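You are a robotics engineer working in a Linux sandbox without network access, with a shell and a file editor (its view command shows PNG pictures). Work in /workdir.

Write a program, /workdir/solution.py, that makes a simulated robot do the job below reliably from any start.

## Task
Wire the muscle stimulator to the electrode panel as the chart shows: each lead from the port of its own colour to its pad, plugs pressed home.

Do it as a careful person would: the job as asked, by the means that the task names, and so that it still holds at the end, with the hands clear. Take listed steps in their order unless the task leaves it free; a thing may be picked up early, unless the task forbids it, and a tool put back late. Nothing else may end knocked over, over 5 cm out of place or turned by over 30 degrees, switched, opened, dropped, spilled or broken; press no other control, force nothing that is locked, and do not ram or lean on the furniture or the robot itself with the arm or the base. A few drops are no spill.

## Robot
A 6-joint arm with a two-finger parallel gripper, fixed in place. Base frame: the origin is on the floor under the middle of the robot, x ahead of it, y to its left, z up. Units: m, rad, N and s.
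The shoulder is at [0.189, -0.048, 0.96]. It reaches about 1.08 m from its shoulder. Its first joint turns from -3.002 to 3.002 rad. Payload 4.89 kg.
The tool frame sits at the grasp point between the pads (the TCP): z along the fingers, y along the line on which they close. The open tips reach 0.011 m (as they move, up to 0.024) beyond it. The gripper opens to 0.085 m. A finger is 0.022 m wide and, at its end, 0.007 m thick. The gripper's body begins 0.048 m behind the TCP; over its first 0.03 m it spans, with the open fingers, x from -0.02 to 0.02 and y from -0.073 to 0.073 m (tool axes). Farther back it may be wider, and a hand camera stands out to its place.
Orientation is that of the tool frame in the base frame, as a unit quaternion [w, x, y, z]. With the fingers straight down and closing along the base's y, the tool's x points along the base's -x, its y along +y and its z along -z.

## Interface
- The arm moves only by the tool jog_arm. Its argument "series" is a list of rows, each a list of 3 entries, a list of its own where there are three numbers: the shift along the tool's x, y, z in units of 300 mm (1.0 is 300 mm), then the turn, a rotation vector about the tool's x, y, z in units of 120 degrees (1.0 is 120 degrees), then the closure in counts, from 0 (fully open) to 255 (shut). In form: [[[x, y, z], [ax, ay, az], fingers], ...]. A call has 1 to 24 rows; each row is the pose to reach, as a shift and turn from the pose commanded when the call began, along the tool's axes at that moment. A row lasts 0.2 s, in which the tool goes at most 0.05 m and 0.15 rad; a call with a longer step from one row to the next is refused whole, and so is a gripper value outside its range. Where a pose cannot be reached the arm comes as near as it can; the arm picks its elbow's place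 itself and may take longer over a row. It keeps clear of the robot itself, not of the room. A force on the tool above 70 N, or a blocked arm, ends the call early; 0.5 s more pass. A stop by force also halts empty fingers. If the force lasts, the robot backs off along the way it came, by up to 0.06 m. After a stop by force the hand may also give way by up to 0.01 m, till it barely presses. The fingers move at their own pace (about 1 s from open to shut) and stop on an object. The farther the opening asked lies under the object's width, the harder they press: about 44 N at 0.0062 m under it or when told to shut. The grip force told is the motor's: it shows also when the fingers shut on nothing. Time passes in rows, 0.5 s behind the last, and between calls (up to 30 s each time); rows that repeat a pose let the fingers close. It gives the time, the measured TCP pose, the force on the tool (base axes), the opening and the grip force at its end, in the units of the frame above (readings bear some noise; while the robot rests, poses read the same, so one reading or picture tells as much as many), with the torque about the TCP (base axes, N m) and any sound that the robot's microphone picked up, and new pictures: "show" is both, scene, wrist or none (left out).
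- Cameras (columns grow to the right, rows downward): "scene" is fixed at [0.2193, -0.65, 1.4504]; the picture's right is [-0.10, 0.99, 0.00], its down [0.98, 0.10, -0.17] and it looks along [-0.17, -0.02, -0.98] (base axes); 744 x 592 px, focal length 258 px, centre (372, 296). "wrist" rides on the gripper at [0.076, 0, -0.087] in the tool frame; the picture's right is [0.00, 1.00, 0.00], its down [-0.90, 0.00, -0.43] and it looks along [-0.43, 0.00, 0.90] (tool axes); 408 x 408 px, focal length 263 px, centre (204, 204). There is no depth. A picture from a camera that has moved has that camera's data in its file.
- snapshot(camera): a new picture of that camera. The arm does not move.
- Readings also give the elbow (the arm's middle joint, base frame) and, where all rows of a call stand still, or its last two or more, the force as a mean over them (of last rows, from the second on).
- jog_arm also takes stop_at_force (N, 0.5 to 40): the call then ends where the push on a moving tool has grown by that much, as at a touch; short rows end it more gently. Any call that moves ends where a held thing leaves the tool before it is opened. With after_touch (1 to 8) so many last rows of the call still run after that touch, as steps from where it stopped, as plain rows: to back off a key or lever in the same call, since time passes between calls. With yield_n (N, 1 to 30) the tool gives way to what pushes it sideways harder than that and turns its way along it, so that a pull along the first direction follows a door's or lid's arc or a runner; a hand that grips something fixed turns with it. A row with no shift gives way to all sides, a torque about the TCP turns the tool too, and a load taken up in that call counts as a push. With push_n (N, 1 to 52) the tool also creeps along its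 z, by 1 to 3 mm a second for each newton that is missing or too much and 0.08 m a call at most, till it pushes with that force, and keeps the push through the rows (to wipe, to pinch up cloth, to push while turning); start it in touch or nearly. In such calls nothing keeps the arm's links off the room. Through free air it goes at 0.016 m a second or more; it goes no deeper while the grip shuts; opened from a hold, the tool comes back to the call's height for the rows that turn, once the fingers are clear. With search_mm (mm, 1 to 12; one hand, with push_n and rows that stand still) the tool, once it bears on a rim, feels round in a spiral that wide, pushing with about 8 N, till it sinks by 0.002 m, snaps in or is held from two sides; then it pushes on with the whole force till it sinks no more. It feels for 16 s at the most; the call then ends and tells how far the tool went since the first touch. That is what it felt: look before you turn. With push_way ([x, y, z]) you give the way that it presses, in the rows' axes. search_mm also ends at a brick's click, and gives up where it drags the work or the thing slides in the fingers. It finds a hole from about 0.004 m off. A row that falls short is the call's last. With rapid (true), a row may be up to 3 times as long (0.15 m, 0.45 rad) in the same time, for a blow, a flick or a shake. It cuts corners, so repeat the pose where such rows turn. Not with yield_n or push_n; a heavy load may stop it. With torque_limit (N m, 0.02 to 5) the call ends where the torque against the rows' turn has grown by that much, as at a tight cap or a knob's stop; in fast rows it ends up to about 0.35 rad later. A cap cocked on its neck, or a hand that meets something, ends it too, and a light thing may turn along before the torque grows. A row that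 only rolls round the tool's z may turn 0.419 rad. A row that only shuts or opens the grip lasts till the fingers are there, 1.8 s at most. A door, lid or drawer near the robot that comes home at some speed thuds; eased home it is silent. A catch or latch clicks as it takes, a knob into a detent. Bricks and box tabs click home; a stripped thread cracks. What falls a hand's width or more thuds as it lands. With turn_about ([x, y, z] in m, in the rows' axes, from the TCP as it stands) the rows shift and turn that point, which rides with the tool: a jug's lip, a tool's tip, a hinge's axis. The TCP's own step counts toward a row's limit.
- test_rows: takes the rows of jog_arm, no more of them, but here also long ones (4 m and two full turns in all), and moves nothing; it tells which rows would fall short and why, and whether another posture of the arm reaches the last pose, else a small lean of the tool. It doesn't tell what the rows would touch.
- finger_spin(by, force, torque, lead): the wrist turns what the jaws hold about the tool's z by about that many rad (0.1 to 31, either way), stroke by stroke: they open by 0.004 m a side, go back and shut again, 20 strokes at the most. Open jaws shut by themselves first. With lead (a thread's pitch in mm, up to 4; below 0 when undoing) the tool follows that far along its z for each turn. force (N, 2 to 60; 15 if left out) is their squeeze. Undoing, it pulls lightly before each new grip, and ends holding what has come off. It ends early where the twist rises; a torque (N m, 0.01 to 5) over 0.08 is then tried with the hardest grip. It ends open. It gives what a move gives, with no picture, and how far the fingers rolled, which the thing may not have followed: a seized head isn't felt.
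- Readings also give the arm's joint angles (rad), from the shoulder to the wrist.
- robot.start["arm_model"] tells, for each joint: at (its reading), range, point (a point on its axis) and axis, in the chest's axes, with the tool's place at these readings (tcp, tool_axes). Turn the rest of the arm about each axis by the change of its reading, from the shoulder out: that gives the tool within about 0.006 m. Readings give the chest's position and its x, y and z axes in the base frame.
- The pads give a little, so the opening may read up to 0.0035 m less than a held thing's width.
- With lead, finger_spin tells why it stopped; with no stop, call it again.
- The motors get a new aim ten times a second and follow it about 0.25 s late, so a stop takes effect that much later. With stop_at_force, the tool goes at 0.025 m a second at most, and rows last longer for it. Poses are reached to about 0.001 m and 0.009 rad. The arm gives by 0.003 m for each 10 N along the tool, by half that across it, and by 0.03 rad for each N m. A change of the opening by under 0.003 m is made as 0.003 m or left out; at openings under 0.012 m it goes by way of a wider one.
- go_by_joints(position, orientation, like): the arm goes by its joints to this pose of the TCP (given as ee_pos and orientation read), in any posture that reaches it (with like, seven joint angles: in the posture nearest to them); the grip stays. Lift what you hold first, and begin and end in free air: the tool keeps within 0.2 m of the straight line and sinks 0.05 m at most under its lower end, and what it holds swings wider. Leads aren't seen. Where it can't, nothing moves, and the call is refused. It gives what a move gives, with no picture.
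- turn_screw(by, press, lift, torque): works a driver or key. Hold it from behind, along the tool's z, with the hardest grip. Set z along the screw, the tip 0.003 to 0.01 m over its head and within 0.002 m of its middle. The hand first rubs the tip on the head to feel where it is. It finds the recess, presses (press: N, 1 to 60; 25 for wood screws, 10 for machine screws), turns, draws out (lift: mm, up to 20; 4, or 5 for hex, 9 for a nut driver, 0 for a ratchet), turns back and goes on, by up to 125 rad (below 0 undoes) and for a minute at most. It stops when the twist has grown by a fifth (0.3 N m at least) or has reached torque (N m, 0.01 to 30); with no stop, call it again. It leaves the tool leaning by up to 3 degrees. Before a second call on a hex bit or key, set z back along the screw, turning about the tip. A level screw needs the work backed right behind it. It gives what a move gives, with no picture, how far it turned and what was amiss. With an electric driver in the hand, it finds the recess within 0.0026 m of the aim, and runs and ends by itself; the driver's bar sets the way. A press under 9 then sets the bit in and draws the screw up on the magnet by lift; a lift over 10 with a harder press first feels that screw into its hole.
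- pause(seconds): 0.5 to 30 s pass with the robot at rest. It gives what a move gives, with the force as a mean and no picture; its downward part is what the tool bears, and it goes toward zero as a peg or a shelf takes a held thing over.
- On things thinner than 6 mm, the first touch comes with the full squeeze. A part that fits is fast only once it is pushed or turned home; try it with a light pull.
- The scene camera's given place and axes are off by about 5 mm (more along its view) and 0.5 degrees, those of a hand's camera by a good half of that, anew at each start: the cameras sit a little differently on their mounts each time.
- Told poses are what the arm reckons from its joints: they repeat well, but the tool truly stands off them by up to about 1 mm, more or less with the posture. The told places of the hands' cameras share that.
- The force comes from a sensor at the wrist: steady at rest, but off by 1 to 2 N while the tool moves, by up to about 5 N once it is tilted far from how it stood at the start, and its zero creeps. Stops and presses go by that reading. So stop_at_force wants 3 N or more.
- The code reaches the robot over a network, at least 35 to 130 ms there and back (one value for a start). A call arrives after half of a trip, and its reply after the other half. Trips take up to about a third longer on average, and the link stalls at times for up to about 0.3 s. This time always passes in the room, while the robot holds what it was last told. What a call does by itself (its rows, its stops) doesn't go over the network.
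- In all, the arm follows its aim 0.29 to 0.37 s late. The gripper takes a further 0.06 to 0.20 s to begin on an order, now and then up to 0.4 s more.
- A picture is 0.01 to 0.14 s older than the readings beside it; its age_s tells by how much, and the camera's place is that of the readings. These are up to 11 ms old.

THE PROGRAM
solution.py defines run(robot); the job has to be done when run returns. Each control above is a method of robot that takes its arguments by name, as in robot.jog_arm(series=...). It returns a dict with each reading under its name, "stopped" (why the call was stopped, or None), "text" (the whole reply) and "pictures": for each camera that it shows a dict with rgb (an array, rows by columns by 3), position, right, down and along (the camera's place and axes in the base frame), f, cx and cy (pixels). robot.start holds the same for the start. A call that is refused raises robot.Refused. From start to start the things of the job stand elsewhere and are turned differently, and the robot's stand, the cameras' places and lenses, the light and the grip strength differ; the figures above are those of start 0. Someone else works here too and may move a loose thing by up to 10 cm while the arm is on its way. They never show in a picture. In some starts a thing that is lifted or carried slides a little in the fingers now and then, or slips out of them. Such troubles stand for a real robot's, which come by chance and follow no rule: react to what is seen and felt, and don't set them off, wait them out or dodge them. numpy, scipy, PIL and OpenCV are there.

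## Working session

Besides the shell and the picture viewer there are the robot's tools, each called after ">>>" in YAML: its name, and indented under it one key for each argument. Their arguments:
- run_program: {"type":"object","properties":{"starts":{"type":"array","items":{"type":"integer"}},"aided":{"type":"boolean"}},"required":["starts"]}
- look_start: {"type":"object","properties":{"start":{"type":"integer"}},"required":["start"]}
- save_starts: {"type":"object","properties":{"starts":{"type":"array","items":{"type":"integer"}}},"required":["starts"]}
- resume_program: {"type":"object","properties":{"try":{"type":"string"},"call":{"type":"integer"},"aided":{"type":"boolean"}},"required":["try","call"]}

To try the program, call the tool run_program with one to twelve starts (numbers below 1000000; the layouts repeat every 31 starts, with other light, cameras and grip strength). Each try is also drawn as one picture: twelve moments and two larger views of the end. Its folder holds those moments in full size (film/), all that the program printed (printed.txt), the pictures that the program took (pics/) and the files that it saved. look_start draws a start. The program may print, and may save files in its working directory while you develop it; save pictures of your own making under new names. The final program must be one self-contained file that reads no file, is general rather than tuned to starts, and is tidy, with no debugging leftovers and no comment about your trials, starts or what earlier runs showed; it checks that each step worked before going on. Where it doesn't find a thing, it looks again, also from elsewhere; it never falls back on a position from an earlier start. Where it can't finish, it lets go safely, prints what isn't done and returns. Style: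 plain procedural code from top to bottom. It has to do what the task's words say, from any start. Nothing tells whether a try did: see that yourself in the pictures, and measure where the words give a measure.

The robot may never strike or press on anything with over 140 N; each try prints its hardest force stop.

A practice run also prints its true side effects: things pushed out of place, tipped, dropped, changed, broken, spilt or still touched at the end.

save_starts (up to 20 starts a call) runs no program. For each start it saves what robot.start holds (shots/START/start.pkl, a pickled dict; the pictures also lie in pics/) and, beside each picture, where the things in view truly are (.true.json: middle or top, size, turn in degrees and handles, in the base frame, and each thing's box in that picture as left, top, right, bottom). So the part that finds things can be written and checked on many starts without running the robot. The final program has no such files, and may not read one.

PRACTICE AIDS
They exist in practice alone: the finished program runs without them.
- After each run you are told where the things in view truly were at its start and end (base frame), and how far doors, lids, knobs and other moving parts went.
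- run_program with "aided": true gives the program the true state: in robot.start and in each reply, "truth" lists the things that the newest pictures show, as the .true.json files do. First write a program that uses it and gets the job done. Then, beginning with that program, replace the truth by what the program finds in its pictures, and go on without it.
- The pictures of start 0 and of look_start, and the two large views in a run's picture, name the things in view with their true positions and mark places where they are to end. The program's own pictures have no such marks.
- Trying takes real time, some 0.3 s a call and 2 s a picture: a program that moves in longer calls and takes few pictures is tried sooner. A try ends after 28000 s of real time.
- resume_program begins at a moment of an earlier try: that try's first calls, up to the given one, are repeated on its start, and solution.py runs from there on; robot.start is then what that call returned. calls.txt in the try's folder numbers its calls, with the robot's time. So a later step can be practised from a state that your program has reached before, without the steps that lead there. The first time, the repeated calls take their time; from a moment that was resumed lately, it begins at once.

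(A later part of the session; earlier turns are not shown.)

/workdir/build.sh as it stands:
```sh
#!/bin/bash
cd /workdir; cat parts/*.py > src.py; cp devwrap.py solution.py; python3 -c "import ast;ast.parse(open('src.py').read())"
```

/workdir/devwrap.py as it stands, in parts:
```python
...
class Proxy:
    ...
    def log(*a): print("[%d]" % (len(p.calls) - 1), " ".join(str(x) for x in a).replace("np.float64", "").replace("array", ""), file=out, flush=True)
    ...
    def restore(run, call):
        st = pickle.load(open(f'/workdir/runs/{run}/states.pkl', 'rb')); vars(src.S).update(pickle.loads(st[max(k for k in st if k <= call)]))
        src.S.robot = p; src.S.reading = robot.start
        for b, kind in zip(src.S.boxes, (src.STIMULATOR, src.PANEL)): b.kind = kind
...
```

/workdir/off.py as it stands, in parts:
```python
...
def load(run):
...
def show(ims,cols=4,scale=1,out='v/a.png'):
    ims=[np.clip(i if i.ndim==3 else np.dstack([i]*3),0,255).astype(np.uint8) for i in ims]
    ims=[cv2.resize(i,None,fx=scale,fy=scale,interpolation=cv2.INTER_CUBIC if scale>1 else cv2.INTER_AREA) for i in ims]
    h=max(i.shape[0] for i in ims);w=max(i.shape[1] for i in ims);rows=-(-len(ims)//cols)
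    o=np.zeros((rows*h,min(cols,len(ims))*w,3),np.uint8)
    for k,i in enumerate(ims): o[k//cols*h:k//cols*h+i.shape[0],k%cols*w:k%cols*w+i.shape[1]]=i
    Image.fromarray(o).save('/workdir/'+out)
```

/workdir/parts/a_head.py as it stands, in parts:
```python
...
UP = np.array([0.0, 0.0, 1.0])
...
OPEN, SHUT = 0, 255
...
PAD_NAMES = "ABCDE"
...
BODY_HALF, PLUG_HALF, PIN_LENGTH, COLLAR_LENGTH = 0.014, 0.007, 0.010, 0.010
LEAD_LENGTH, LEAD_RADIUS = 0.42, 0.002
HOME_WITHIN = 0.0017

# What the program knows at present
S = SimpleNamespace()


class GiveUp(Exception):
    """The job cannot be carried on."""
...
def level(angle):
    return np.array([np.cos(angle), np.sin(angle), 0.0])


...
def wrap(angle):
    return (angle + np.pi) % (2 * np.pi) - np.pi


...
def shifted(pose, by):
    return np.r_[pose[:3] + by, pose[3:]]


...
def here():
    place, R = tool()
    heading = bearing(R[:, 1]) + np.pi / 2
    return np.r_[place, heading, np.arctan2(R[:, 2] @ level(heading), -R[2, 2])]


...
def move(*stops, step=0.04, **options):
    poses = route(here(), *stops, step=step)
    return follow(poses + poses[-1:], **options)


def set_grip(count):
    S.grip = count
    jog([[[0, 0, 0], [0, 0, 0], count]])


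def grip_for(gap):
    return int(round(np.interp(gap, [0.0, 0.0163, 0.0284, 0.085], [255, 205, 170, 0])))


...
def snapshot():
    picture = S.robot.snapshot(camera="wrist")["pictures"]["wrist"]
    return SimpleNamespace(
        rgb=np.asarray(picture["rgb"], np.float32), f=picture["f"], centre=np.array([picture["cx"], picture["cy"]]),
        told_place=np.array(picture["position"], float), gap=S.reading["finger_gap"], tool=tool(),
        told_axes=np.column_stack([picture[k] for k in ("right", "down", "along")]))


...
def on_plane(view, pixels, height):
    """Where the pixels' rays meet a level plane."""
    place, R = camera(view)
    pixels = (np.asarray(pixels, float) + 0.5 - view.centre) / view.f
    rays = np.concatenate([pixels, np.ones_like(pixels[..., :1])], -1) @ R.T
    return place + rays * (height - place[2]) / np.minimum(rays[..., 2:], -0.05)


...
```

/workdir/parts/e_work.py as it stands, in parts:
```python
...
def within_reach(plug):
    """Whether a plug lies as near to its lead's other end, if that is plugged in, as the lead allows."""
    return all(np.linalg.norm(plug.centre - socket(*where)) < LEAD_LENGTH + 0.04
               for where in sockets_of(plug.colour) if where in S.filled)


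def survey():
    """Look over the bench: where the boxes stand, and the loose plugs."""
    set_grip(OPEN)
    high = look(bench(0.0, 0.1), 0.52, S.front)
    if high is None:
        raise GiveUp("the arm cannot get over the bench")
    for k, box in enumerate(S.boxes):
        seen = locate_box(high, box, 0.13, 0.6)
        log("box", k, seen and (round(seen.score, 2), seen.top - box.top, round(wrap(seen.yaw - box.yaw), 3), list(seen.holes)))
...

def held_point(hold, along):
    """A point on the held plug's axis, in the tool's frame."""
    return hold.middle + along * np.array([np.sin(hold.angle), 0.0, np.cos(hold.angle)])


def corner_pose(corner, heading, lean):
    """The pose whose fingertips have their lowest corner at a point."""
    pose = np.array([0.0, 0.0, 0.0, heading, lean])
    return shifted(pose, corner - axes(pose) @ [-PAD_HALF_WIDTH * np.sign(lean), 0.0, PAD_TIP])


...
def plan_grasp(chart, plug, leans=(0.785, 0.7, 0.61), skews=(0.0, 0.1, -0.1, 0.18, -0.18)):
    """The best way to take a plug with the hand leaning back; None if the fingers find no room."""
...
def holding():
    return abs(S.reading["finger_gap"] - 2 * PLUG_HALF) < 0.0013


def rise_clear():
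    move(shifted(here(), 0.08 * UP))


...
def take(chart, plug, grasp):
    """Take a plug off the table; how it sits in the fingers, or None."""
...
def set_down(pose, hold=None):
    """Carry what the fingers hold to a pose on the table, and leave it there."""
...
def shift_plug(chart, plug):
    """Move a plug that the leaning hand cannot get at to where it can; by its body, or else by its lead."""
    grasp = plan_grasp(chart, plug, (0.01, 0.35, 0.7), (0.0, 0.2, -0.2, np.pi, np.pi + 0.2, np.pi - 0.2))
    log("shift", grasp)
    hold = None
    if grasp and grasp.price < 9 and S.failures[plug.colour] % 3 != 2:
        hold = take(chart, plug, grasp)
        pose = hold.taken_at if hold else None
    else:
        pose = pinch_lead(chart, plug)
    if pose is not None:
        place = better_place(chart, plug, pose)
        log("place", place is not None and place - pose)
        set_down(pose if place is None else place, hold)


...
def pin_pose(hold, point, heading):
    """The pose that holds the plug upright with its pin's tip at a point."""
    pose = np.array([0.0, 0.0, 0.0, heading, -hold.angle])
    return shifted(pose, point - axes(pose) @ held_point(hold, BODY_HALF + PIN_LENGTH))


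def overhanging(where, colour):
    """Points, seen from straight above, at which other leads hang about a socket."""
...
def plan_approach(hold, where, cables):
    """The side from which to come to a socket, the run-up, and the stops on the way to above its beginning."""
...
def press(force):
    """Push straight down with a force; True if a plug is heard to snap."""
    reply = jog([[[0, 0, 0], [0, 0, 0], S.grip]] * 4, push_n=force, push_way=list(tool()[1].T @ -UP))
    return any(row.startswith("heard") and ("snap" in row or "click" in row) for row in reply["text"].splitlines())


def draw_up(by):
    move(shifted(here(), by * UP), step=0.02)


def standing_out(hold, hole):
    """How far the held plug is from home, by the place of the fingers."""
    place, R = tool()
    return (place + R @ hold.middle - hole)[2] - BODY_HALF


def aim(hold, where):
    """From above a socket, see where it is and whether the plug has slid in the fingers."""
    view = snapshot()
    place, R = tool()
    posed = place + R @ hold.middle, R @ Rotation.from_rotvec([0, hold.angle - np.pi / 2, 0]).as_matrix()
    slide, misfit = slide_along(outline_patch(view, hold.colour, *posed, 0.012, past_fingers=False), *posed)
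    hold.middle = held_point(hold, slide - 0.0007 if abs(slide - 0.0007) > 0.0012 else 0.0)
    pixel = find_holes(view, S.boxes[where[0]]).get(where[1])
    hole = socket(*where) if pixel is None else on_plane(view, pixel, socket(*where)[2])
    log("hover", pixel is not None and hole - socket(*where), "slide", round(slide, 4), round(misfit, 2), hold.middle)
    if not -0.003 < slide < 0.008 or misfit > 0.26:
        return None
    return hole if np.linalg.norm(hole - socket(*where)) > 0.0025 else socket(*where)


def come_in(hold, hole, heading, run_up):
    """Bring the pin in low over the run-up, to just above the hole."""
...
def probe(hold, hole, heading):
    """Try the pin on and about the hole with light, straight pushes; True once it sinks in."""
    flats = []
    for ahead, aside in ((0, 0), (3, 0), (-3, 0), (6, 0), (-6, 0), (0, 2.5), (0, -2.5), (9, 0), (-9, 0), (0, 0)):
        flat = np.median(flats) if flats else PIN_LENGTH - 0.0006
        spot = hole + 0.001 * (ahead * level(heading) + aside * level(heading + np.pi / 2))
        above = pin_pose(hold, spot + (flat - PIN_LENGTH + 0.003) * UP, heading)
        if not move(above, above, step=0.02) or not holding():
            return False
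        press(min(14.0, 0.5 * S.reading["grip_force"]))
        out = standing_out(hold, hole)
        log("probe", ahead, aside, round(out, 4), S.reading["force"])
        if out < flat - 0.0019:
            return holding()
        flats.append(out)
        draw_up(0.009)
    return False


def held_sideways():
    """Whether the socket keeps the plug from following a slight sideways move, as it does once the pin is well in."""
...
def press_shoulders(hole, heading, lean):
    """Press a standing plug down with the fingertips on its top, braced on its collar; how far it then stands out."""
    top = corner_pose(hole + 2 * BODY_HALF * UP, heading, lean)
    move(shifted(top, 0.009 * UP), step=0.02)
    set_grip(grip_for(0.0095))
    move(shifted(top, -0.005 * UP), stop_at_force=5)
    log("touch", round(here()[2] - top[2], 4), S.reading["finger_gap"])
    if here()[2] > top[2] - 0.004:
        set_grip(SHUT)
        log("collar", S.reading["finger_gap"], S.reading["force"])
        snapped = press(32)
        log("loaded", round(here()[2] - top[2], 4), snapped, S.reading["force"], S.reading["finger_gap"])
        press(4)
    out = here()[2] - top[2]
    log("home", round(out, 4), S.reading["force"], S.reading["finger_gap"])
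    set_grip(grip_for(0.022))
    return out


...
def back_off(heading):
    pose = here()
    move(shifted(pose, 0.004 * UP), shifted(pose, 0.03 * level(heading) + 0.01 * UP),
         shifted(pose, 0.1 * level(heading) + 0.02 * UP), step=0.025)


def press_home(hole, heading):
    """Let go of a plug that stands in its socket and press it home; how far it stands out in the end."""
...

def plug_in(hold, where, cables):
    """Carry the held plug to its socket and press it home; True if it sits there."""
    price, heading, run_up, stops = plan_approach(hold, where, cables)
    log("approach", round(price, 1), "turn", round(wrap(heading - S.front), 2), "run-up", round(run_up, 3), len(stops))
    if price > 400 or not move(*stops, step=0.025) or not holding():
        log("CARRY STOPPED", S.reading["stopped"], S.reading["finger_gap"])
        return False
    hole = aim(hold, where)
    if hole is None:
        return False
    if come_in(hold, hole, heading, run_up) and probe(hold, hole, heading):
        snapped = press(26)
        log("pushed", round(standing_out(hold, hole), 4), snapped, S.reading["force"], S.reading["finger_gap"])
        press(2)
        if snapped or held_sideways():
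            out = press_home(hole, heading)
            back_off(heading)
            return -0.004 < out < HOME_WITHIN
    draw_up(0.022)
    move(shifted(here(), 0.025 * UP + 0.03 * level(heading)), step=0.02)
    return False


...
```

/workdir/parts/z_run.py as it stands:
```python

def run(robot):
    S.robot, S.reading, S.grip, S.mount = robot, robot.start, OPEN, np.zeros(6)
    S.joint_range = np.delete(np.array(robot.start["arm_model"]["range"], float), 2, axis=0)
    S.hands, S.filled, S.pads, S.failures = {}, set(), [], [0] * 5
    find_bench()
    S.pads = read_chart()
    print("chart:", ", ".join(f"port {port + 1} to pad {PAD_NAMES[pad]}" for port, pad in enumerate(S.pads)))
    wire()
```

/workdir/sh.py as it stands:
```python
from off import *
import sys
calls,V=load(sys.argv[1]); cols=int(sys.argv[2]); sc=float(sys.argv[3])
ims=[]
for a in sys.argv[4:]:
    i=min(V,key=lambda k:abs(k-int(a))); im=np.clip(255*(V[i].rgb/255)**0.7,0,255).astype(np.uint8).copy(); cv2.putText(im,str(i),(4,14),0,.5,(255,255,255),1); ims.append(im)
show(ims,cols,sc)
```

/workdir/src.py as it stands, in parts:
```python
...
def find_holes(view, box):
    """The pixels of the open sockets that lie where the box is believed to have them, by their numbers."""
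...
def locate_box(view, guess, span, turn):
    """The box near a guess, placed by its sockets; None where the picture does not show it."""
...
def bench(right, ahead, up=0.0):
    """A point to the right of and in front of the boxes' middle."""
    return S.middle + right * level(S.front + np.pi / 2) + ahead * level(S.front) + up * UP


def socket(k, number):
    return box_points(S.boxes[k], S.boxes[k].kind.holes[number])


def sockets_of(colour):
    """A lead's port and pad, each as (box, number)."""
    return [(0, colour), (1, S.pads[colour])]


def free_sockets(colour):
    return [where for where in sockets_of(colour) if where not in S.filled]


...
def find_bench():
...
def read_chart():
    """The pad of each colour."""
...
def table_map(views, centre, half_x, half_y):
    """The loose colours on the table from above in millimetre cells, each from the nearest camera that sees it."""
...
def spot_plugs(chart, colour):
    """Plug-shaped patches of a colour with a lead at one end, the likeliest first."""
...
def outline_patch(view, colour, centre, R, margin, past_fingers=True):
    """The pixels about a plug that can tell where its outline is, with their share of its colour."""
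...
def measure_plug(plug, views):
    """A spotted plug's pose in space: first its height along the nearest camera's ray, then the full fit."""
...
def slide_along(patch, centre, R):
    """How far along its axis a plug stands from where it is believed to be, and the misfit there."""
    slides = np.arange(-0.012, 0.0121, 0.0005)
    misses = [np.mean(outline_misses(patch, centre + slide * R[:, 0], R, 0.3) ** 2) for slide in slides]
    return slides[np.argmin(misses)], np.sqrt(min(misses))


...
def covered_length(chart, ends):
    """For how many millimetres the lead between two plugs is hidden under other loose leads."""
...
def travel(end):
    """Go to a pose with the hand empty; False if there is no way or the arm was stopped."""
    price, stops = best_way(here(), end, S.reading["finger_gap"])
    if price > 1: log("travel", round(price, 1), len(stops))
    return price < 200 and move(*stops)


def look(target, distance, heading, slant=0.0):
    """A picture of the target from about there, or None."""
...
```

```bash
cd /workdir && python3 - <<'E'
p='parts/e_work.py'; s=open(p).read()
# survey
a=s.index('def survey():'); b=s.index('def held_point(')
s=s[:a]+'''def follow_box(view, k):
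    """Take over a box's new place if the picture shows that it has been moved; True if so."""
    box = S.boxes[k]
    seen = locate_box(view, box, 0.13, 0.6)
    log("box", k, seen and (round(seen.score, 2), seen.top - box.top, round(wrap(seen.yaw - box.yaw), 3), list(seen.holes)))
    if seen and (np.linalg.norm(seen.top - box.top) > 0.004 or abs(wrap(seen.yaw - box.yaw)) > 0.05):
        log("BOX MOVED")
        S.boxes[k] = seen
    return S.boxes[k] is seen


def overview():
    """A picture of the whole bench, with the boxes' places brought up to date."""
    set_grip(OPEN)
    for _ in range(3):
        view = look(bench(0.0, 0.1), 0.52, S.front)
        if view:
            for k in (0, 1):
                if follow_box(view, k):
                    near = look(S.boxes[k].top, 0.3, S.front)
                    S.boxes[k] = near and locate_box(near, S.boxes[k], 0.02, 0.12) or S.boxes[k]
            return view
        rise_clear()
    raise GiveUp("the arm cannot get over the bench")


def loose_plugs(views):
    """A map of the table, with the loose plugs that the views show."""
    chart = table_map([view for view in views if view], bench(0.0, 0.16), 0.52, 0.27)
    chart.plugs = []
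    for colour in (colour for colour in range(5) if free_sockets(colour)):
        plugs = [measure_plug(plug, chart.views) for plug in spot_plugs(chart, colour)[:4]]
        for plug in plugs:
            log("plug", plug and (colour, plug.centre, round(plug.yaw, 2), round(plug.rise, 2), round(plug.roll, 2), round(plug.misfit, 2)))
        plugs = [plug for plug in plugs if plug and plug.misfit < 0.25 and within_reach(plug)]
        chart.plugs += sorted(plugs, key=lambda plug: plug.misfit)[:len(free_sockets(colour))]
    return chart


def survey():
    """Look for the loose plugs from nearby, and from more places if a lead shows none."""
    views = [overview()]
    begun = [colour for colour in range(5) if len(free_sockets(colour)) == 1]
    wanted = begun or [colour for colour in range(5) if free_sockets(colour)]
    chart = table_map(views, bench(0.0, 0.16), 0.52, 0.27)
    spotted = [plug.centre for colour in wanted for plug in spot_plugs(chart, colour)[:len(free_sockets(colour))]
               if within_reach(plug)]
    aheads = [(centre - S.middle) @ level(S.front) for centre in spotted] or [0.18]
    targets = [bench(right, np.clip((min(aheads) + max(aheads)) / 2, 0.15, 0.3)) for right in (0.2, 0.0, -0.2)]
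    views += [look(target, 0.33, S.front) for target in (spotted[:1] if begun and spotted else targets)]
    chart = loose_plugs(views)
    if set(wanted) - {plug.colour for plug in chart.plugs}:
        log("LOOK AGAIN")
        views += [look(bench(right, ahead), 0.33, S.front)
                  for right, ahead in ((-0.36, 0.2), (-0.27, 0.0), (-0.09, 0.0), (0.09, 0.0), (0.27, 0.0), (0.36, 0.2), (0.0, 0.25))]
        chart = loose_plugs(views)
    return chart


'''+s[b:]
s=s.replace('''    move(shifted(top, -0.005 * UP), stop_at_force=5)
    log("touch", round(here()[2] - top[2], 4), S.reading["finger_gap"])
    if here()[2] > top[2] - 0.004:''','''    move(shifted(top, -0.007 * UP), stop_at_force=5)
    log("touch", round(here()[2] - top[2], 4), S.reading["finger_gap"])
    if here()[2] > top[2] - 0.004:''')
a=s.index('def plug_in(')
s=s[:a]+'''def pull_out(hold, hole, heading):
    """Take hold of the standing plug that is between the open fingers, and draw it out; True if it is held."""
    hold.middle, hold.angle = np.array([-0.004, 0.0, 0.0245]), np.pi / 4
    move(pin_pose(hold, hole - (PIN_LENGTH - 0.002) * UP, heading), stop_at_force=8)
    set_grip(SHUT)
    draw_up(0.025)
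    log("PULLED OUT", S.reading["finger_gap"], S.reading["force"])
    return holding()


def plug_in(hold, where, cables):
    """Carry the held plug to its socket and press it home; True if it sits there."""
    for _ in range(2):
        price, heading, run_up, stops = plan_approach(hold, where, cables)
        log("approach", round(price, 1), "turn", round(wrap(heading - S.front), 2), "run-up", round(run_up, 3), len(stops))
        if price > 400 or not move(*stops, step=0.025) or not holding():
            log("CARRY STOPPED", S.reading["stopped"], S.reading["finger_gap"])
            return False
        view = snapshot()
        if find_holes(view, S.boxes[where[0]]) or not follow_box(view, where[0]):
            break
    hole = aim(view, hold, where)
    if hole is None:
        return False
    if come_in(hold, hole, heading, run_up) and probe(hold, hole, heading):
        snapped = press(26)
        log("pushed", round(standing_out(hold, hole), 4), snapped, S.reading["force"], S.reading["finger_gap"])
        press(2)
        if snapped or held_sideways():
            out = press_home(hole, heading)
            if out < HOME_WITHIN:
                back_off(heading)
                if out > -0.004:
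                    S.filled[where] = heading
                return where in S.filled
            pull_out(hold, hole, heading)
    draw_up(0.022)
    move(shifted(here(), 0.025 * UP + 0.03 * level(heading)), step=0.02)
    return False


def start_afresh(colour):
    """Unplug a lead whose other end cannot be got at, lift all of it clear, and lay it out before the boxes."""
    where = next(where for where in sockets_of(colour) if where in S.filled)
    hole, heading = socket(*where), S.filled[where]
    hold = SimpleNamespace(colour=colour, anchor=None)
    beside = corner_pose(hole + 0.012 * UP, heading, -np.pi / 4)
    set_grip(grip_for(0.03))
    if not travel(shifted(beside, 0.09 * level(heading) + 0.04 * UP)):
        return
    move(shifted(beside, 0.02 * level(heading) + 0.005 * UP), step=0.02)
    if not pull_out(hold, hole, heading):
        set_grip(grip_for(0.025))
        back_off(heading)
        return
    del S.filled[where]
    side = 2 * where[0] - 1
    laid = corner_pose(bench(0.2 * side, 0.18, 0.003), S.front + side * np.pi / 2, np.pi / 4)
    hanging = shifted(laid, bench(-0.35 * side, 0.0, LEAD_LENGTH) - S.middle)
    lifted = np.r_[here()[:2] + 0.08 * level(S.front)[:2], hanging[2], heading, 0.0]
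    move(shifted(here(), 0.1 * UP), lifted, hanging, shifted(laid, 0.04 * UP), step=0.02)
    log("AFRESH", S.reading["stopped"], S.reading["finger_gap"])
    set_down(laid, hold)


def check_plugs():
    """Look at the plugs from the front, and strike off those that no longer stand in their sockets."""
    overview()
    for k, box in enumerate(S.boxes):
        view = look(box.top, 0.3, S.front, 0.7)
        holes = find_holes(view, box) if view else {}
        for colour in range(5):
            where = sockets_of(colour)[k]
            if view and where in S.filled:
                centre = socket(*where) + BODY_HALF * UP
                upright = Rotation.from_euler("ZY", [S.filled[where], np.pi / 2]).as_matrix()
                _, pixels, share = outline_patch(view, colour, centre, upright, 0.008)
                off_disc = np.linalg.norm(on_plane(view, pixels, box.top[2]) - socket(*where), axis=1) > 0.017 * (k == 0)
                slide, misfit = slide_along((view, pixels[off_disc], share[off_disc]), centre, upright)
                log("check", where, round(slide, 4), round(misfit, 2), where[1] in holes)
                if misfit > 0.45 or misfit > 0.28 and where[1] in holes:
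                    log("STRUCK", where)
                    del S.filled[where]


# ---------------------------------------------------------------- the job

def choose(chart):
    """The next plug, its socket and its grasp: a lead once begun, else one that lies on top, back pads first."""
    options = []
    for colour in range(5):
        sockets = free_sockets(colour)
        plugs = [plug for plug in chart.plugs if plug.colour == colour]
        if not sockets or not plugs or S.tries[colour] > MOST_TRIES:
            continue
        port, pad = (socket(*where) for where in sockets_of(colour))
        end = S.tries[colour] // 4 % len(plugs)
        plug = sorted(plugs, key=lambda plug: plug.centre @ (pad - port))[end]
        price = 120 * (pad - S.boxes[1].top) @ level(S.front) - 2 * colour + 2 * max(0, S.tries[colour] - 1)
        if len(sockets) == 1:
            price -= 100
        else:
            hidden = covered_length(chart, plugs) if len(plugs) == 2 else 1.5
            log("lead", colour, "hidden", round(hidden, 2))
            price += 15 * np.clip(hidden - 0.7, 0, 2.5) + 0.1 * hidden
        grasp = plan_grasp(chart, plug)
        log("option", colour, round(price, 1), grasp)
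        options.append((price + (min(grasp.price, 3) if grasp else 3), plug, sockets[end], grasp))
    return min(options, key=lambda option: option[0])[1:] if options else None


def work_on(chart, plug, where, grasp):
    """Plug a plug in, or move it to where that can be done; True if it is home."""
    log("CHOICE", plug.colour, where, grasp and (grasp.lean, round(grasp.gap, 3), grasp.skew, grasp.lift, round(grasp.price, 1)))
    if grasp is None or grasp.price > 7 or S.tries[plug.colour] % 4 == 3:
        shift_plug(chart, plug)
        return False
    cables = overhanging(where, plug.colour)
    hold = take(chart, plug, grasp)
    if hold and plug_in(hold, where, cables):
        return True
    log("FAILED")
    if hold and S.grip == SHUT:
        set_down(hold.taken_at, hold)
    return False


def wire():
    """Plug in one plug after the other, until a last look finds them all in place or nothing more helps."""
    for _ in range(60):
        if len(S.filled) == 10:
            check_plugs()
        if len(S.filled) == 10:
            return
        chart = survey()
        stuck = [colour for colour in range(5) if len(free_sockets(colour)) == 1 and S.tries[colour] <= MOST_TRIES
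                 and (S.tries[colour] % 5 == 4 or all(plug.colour != colour for plug in chart.plugs))]
        if stuck:
            S.tries[stuck[0]] += 1
            start_afresh(stuck[0])
            continue
        choice = choose(chart)
        if choice is None:
            log("NO CHOICE")
            return
        colour = choice[0].colour
        S.tries[colour] = 0 if work_on(chart, *choice) else S.tries[colour] + 1


def let_go():
    """Lower whatever the fingers hold till it touches, release it, and lift the hand away."""
    if S.grip == SHUT and S.reading["finger_gap"] > 0.001:
        move(np.r_[here()[:2], S.table + 0.02, here()[3:]], stop_at_force=4)
    set_grip(grip_for(0.03))
    rise_clear()
'''
s=s.replace('''def aim(hold, where):
    """From above a socket, see where it is and whether the plug has slid in the fingers."""
    view = snapshot()
''','''def aim(view, hold, where):
    """From above a socket, see where it is and whether the plug has slid in the fingers."""
''')
s=s.replace('''        if out < flat - 0.0019:
            return holding()''','''        if out < flat - 0.0019:
            return holding() and out > -0.004''')
s=s.replace("S.failures[plug.colour] % 3 != 2","S.tries[plug.colour] % 3 != 2")
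open(p,'w').write(s)
p='parts/a_head.py'; s=open(p).read()
s=s.replace("HOME_WITHIN = 0.0017\n","HOME_WITHIN = 0.0017\n\n# Fruitless tries in a row after which a lead is left alone\nMOST_TRIES = 11\n")
open(p,'w').write(s)
open('parts/z_run.py','w').write('''

def run(robot):
    S.robot, S.reading, S.grip, S.mount = robot, robot.start, OPEN, np.zeros(6)
    S.joint_range = np.delete(np.array(robot.start["arm_model"]["range"], float), 2, axis=0)
    S.hands, S.filled, S.pads, S.tries = {}, {}, [], [0] * 5
    try:
        find_bench()
        S.pads = read_chart()
        print("chart:", ", ".join(f"port {port + 1} to pad {PAD_NAMES[pad]}" for port, pad in enumerate(S.pads)))
        wire()
    except (GiveUp, robot.Refused) as reason:
        print("stopped:", reason)
        let_go()
    if not S.pads:
        print("not done: no lead is wired")
    for colour, pad in enumerate(S.pads):
        if free_sockets(colour):
            print(f"not done: the lead from port {colour + 1} to pad {PAD_NAMES[pad]}")
    log("FILLED", len(S.filled))
''')
E
grep -n "failures" parts/*; ./build.sh
cat > exp_on.py <<'E'
restore('013_start10', 373)
S.tries=[0]*5; S.filled={w:S.front for w in S.filled}; S.filled[(1,3)]=S.front
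S.grip=OPEN
wire()
log("FILLED", len(S.filled))
E
```

```text
(no output)
```

>>> resume_program:
  try: "016_start10"
  call: 415
  aided: true

```text
start 10: the program ran to its end; ended at 785 s after 68 calls; force stops 0; side effects: none; picture: runs/017_start10/film.png
truly, at the start (base frame, m): blue lead middle [0.544, -0.285, 0.743]; blue plug middle [0.776, -0.284, 0.747], turned -158.0 degrees; blue plug middle [0.313, -0.285, 0.747], turned 159.0 degrees; yellow lead middle [0.683, -0.328, 0.743]; yellow plug middle [0.914, -0.325, 0.747], turned 161.0 degrees; yellow plug middle [0.451, -0.332, 0.747], turned 179.0 degrees; green lead middle [0.611, -0.359, 0.743]; green plug middle [0.843, -0.361, 0.747], turned -150.0 degrees; green plug middle [0.379, -0.358, 0.747], turned 167.0 degrees; orange lead middle [0.677, -0.436, 0.744]; orange plug middle [0.902, -0.488, 0.747], turned 172.0 degrees; orange plug middle [0.449, -0.402, 0.747], turned 160.0 degrees; red lead middle [0.601, -0.413, 0.743]; red plug middle [0.819, -0.426, 0.747], turned -158.0 degrees; red plug middle [0.382, -0.427, 0.747], turned -133.0 degrees; back electrode panel middle [0.453, -0.526, 0.756], turned 176.0 degrees
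truly, at the end (base frame, m): blue lead middle [0.522, -0.538, 0.85]; blue plug middle [0.693, -0.504, 0.799], turned -93.0 degrees; blue plug middle [0.37, -0.489, 0.786], turned 87.0 degrees; yellow lead middle [0.633, -0.602, 0.861]; yellow plug middle [0.737, -0.507, 0.799], turned -92.0 degrees; yellow plug middle [0.528, -0.564, 0.788], turned 98.0 degrees; green lead middle [0.676, -0.478, 0.804]; green plug middle [0.824, -0.514, 0.799], turned -92.0 degrees; green plug middle [0.533, -0.502, 0.786], turned 178.0 degrees; orange lead middle [0.535, -0.523, 0.803]; orange plug middle [0.649, -0.499, 0.8], turned -92.0 degrees; orange plug middle [0.365, -0.551, 0.786], turned -92.0 degrees; red lead middle [0.612, -0.559, 0.853]; red plug middle [0.78, -0.511, 0.799], turned -93.0 degrees; red plug middle [0.449, -0.527, 0.786], turned 77.0 degrees; back electrode panel middle [0.454, -0.527, 0.756], turned 175.0 degrees
```

```bash
cd /workdir && cat runs/017_start10/log.txt | cut -c1-170; python3 sh.py 017_start10 3 1.1 3 5 7 12 66 68
```

```text
[3] box 0 (0.75, ([0., 0., 0.]), (-0.0), [])
[3] box 1 (0.78, ([0.0004, 0.0006, 0.    ]), (-0.0), [3])
[5] check (0, 0) 0.0025 0.18 False
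[5] check (0, 1) 0.0025 0.14 False
[5] check (0, 2) 0.002 0.11 False
[5] check (0, 3) 0.0015 0.14 False
[5] check (0, 4) 0.0015 0.24 False
[7] check (1, 3) 0.0085 0.65 True
[7] STRUCK (1, 3)
[7] check (1, 2) -0.0005 0.14 False
[7] check (1, 0) -0.0015 0.24 False
[7] check (1, 4) -0.001 0.19 False
[7] check (1, 1) 0.0 0.18 False
[10] box 0 (0.76, ([0.0002, 0.002 , 0.    ]), (-0.0), [])
[10] box 1 (0.78, ([0.0009, 0.0012, 0.    ]), (-0.0), [3])
[12] plug (0, ([ 0.5114, -0.5013,  0.7797]), (7.45), (0.01), (-0.02), (0.13))
[12] plug (0, ([ 0.5961, -0.537 ,  0.7515]), (3.6), (-0.22), (0.23), (0.32))
[12] option 0 -96.6 namespace(lean=0.61, gap=(0.021), skew=0.0, lift=0.0022, price=(7.37558865292755))
[12] CHOICE 0 (1, 3) (0.61, (0.021), 0.0, 0.0022, (7.4))
[12] shift namespace(lean=0.35, gap=(0.027000000000000003), skew=3.141592653589793, lift=0.0022, price=(5.72926757807955))
[13] travel 9.1 3
[16] refit [ 0.5113 -0.5012  0.7798] 7.446 0.01 -0.01 0.11 2
[19] refit [ 0.5115 -0.5013  0.7796] 7.443 0.01 -0.01 0.11 3
[22] gap 0.0136 28.2 [-0.4, 0.6, 0.6]
[22] seat [ 0.0001 -0.      0.0223] -1.921
[23] place [ 0.0087  0.0926 -0.0329 -1.2073  0.    ]
[30] box 0 (0.75, ([0., 0., 0.]), (-0.0), [])
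[30] box 1 (0.79, ([0.0011, 0.0001, 0.    ]), (-0.0), [3])
[32] plug (0, ([ 0.519 , -0.404 ,  0.7474]), (6.5), (-0.0), (0.01), (0.07))
[32] option 0 -96.6 namespace(lean=0.785, gap=(0.027), skew=0.0, lift=0.0022, price=(0.14996573386599166))
[32] CHOICE 0 (1, 3) (0.785, (0.027), 0.0, 0.0022, (0.1))
[32] travel 1.4 3
[35] travel 1.5 3
[37] refit [ 0.5187 -0.4035  0.747 ] 6.494 -0.0 0.01 0.09 2
[40] refit [ 0.5187 -0.4032  0.7468] 6.492 0.0 0.01 0.1 3
[43] gap 0.0136 28.2 [1.9, 0.0, -0.4]
[43] seat [-0.0037  0.      0.0236] 0.786
[44] approach 0.8 turn 0.0 run-up 0.0 2
[47] hover [ 0.0003 -0.0002  0.    ] slide 0.0005 0.15 [-0.0037  0.      0.0236]
[50] probe 0 0 0.0053 [-1.4, 0.0, 9.6]
[51] pushed 0.0003 True [-2.6, 0.9, 22.2] 0.0136
[56] touch -0.0 0.0097
[57] collar 0.0076 [-0.7, -1.5, 0.6]
[58] loaded 0.0002 False [-4.9, 2.7, 29.7] 0.0076
[59] home 0.0004 [-1.9, 0.6, 4.6] 0.0076
[64] box 0 (0.78, ([0., 0., 0.]), (-0.0), [])
[64] box 1 (0.77, ([ 0.002 , -0.0002,  0.    ]), (-0.0), [])
[66] check (0, 0) 0.0035 0.19 False
[66] check (0, 1) 0.0025 0.13 False
[66] check (0, 2) 0.002 0.13 False
[66] check (0, 3) 0.002 0.12 False
[66] check (0, 4) 0.002 0.19 False
[68] check (1, 3) -0.0015 0.22 False
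[68] check (1, 2) -0.0005 0.17 False
[68] check (1, 0) -0.003 0.18 False
[68] check (1, 4) -0.001 0.19 False
[68] check (1, 1) 0.0 0.19 False
[68] FILLED 10
[68] real time 160 cpu 8
```

View /workdir/v/a.png

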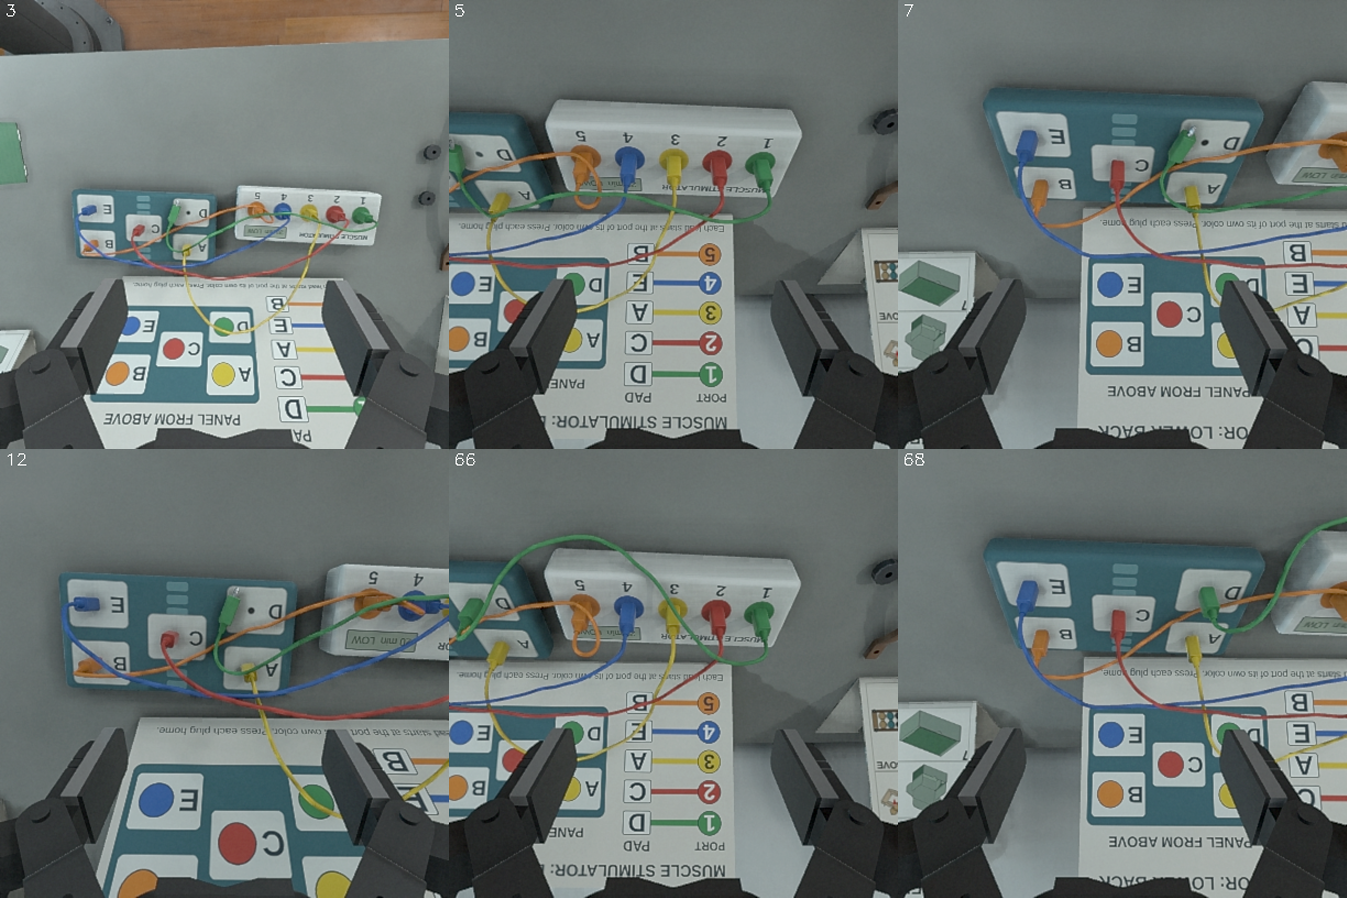

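```bash
cd /workdir && rm exp_on.py && cat > res.py <<'E'
import sys,glob,pickle,re,numpy as np
for d in sorted(glob.glob('/workdir/runs/%s_*'%sys.argv[1]),key=lambda d:int(d.split('start')[-1])):
    L=open(d+'/log.txt').read().splitlines(); T='\n'.join(L)
    home=[float(x)*1000 for x in re.findall(r'\] home (\S+)',T)]; g=re.findall(r'\] gap \S+ (\S+)',T)
    print(d.split('/')[-1], L[-1], '| grip',g[:1],'| run-ups',[x for x in re.findall(r'run-up (\S+)',T) if float(x)],'| extra probes',len(re.findall(r'probe (?!0 0)',T)),'| home %.1f..%.1f'%(min(home),max(home)) if home else '')
    out=[]
    for l in L:
        m=re.search(r'(FAILED|STOPPED|GONE|BLOCKED|AFRESH|MOVED|NO CHOICE|shift|pinch |COMB|PULLED|LOOK AGAIN|sideways|STRUCK|SLID|FILLED [0-9]$|travel [0-9][0-9])',l)
        if m: out.append(l.split(']')[0][1:]+':'+m.group(1))
        if re.search(r'Error|PRINT (?!chart)',l): out.append(l[:150])
        m=re.search(r'check \S+ \S+ (\S+) (\S+)',l)
        if m and (abs(float(m.group(1)))>0.0046 or float(m.group(2))>0.27): out.append(l)
    if out: print('    ',' '.join(out))
    calls=pickle.load(open(d+'/calls.pkl','rb'))
    ev=[(i,(r.get('stopped') or '')[:70]) for i,(n,k,r) in enumerate(calls) if r.get('stopped') and 'as much as was asked' not in r['stopped']]
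    ev+=[(i,l) for i,(n,k,r) in enumerate(calls) for l in r.get('text','').splitlines() if l.startswith('heard') and l!='heard: snap']
    if ev: print('    ',ev)
E
```

```text
(no output)
```

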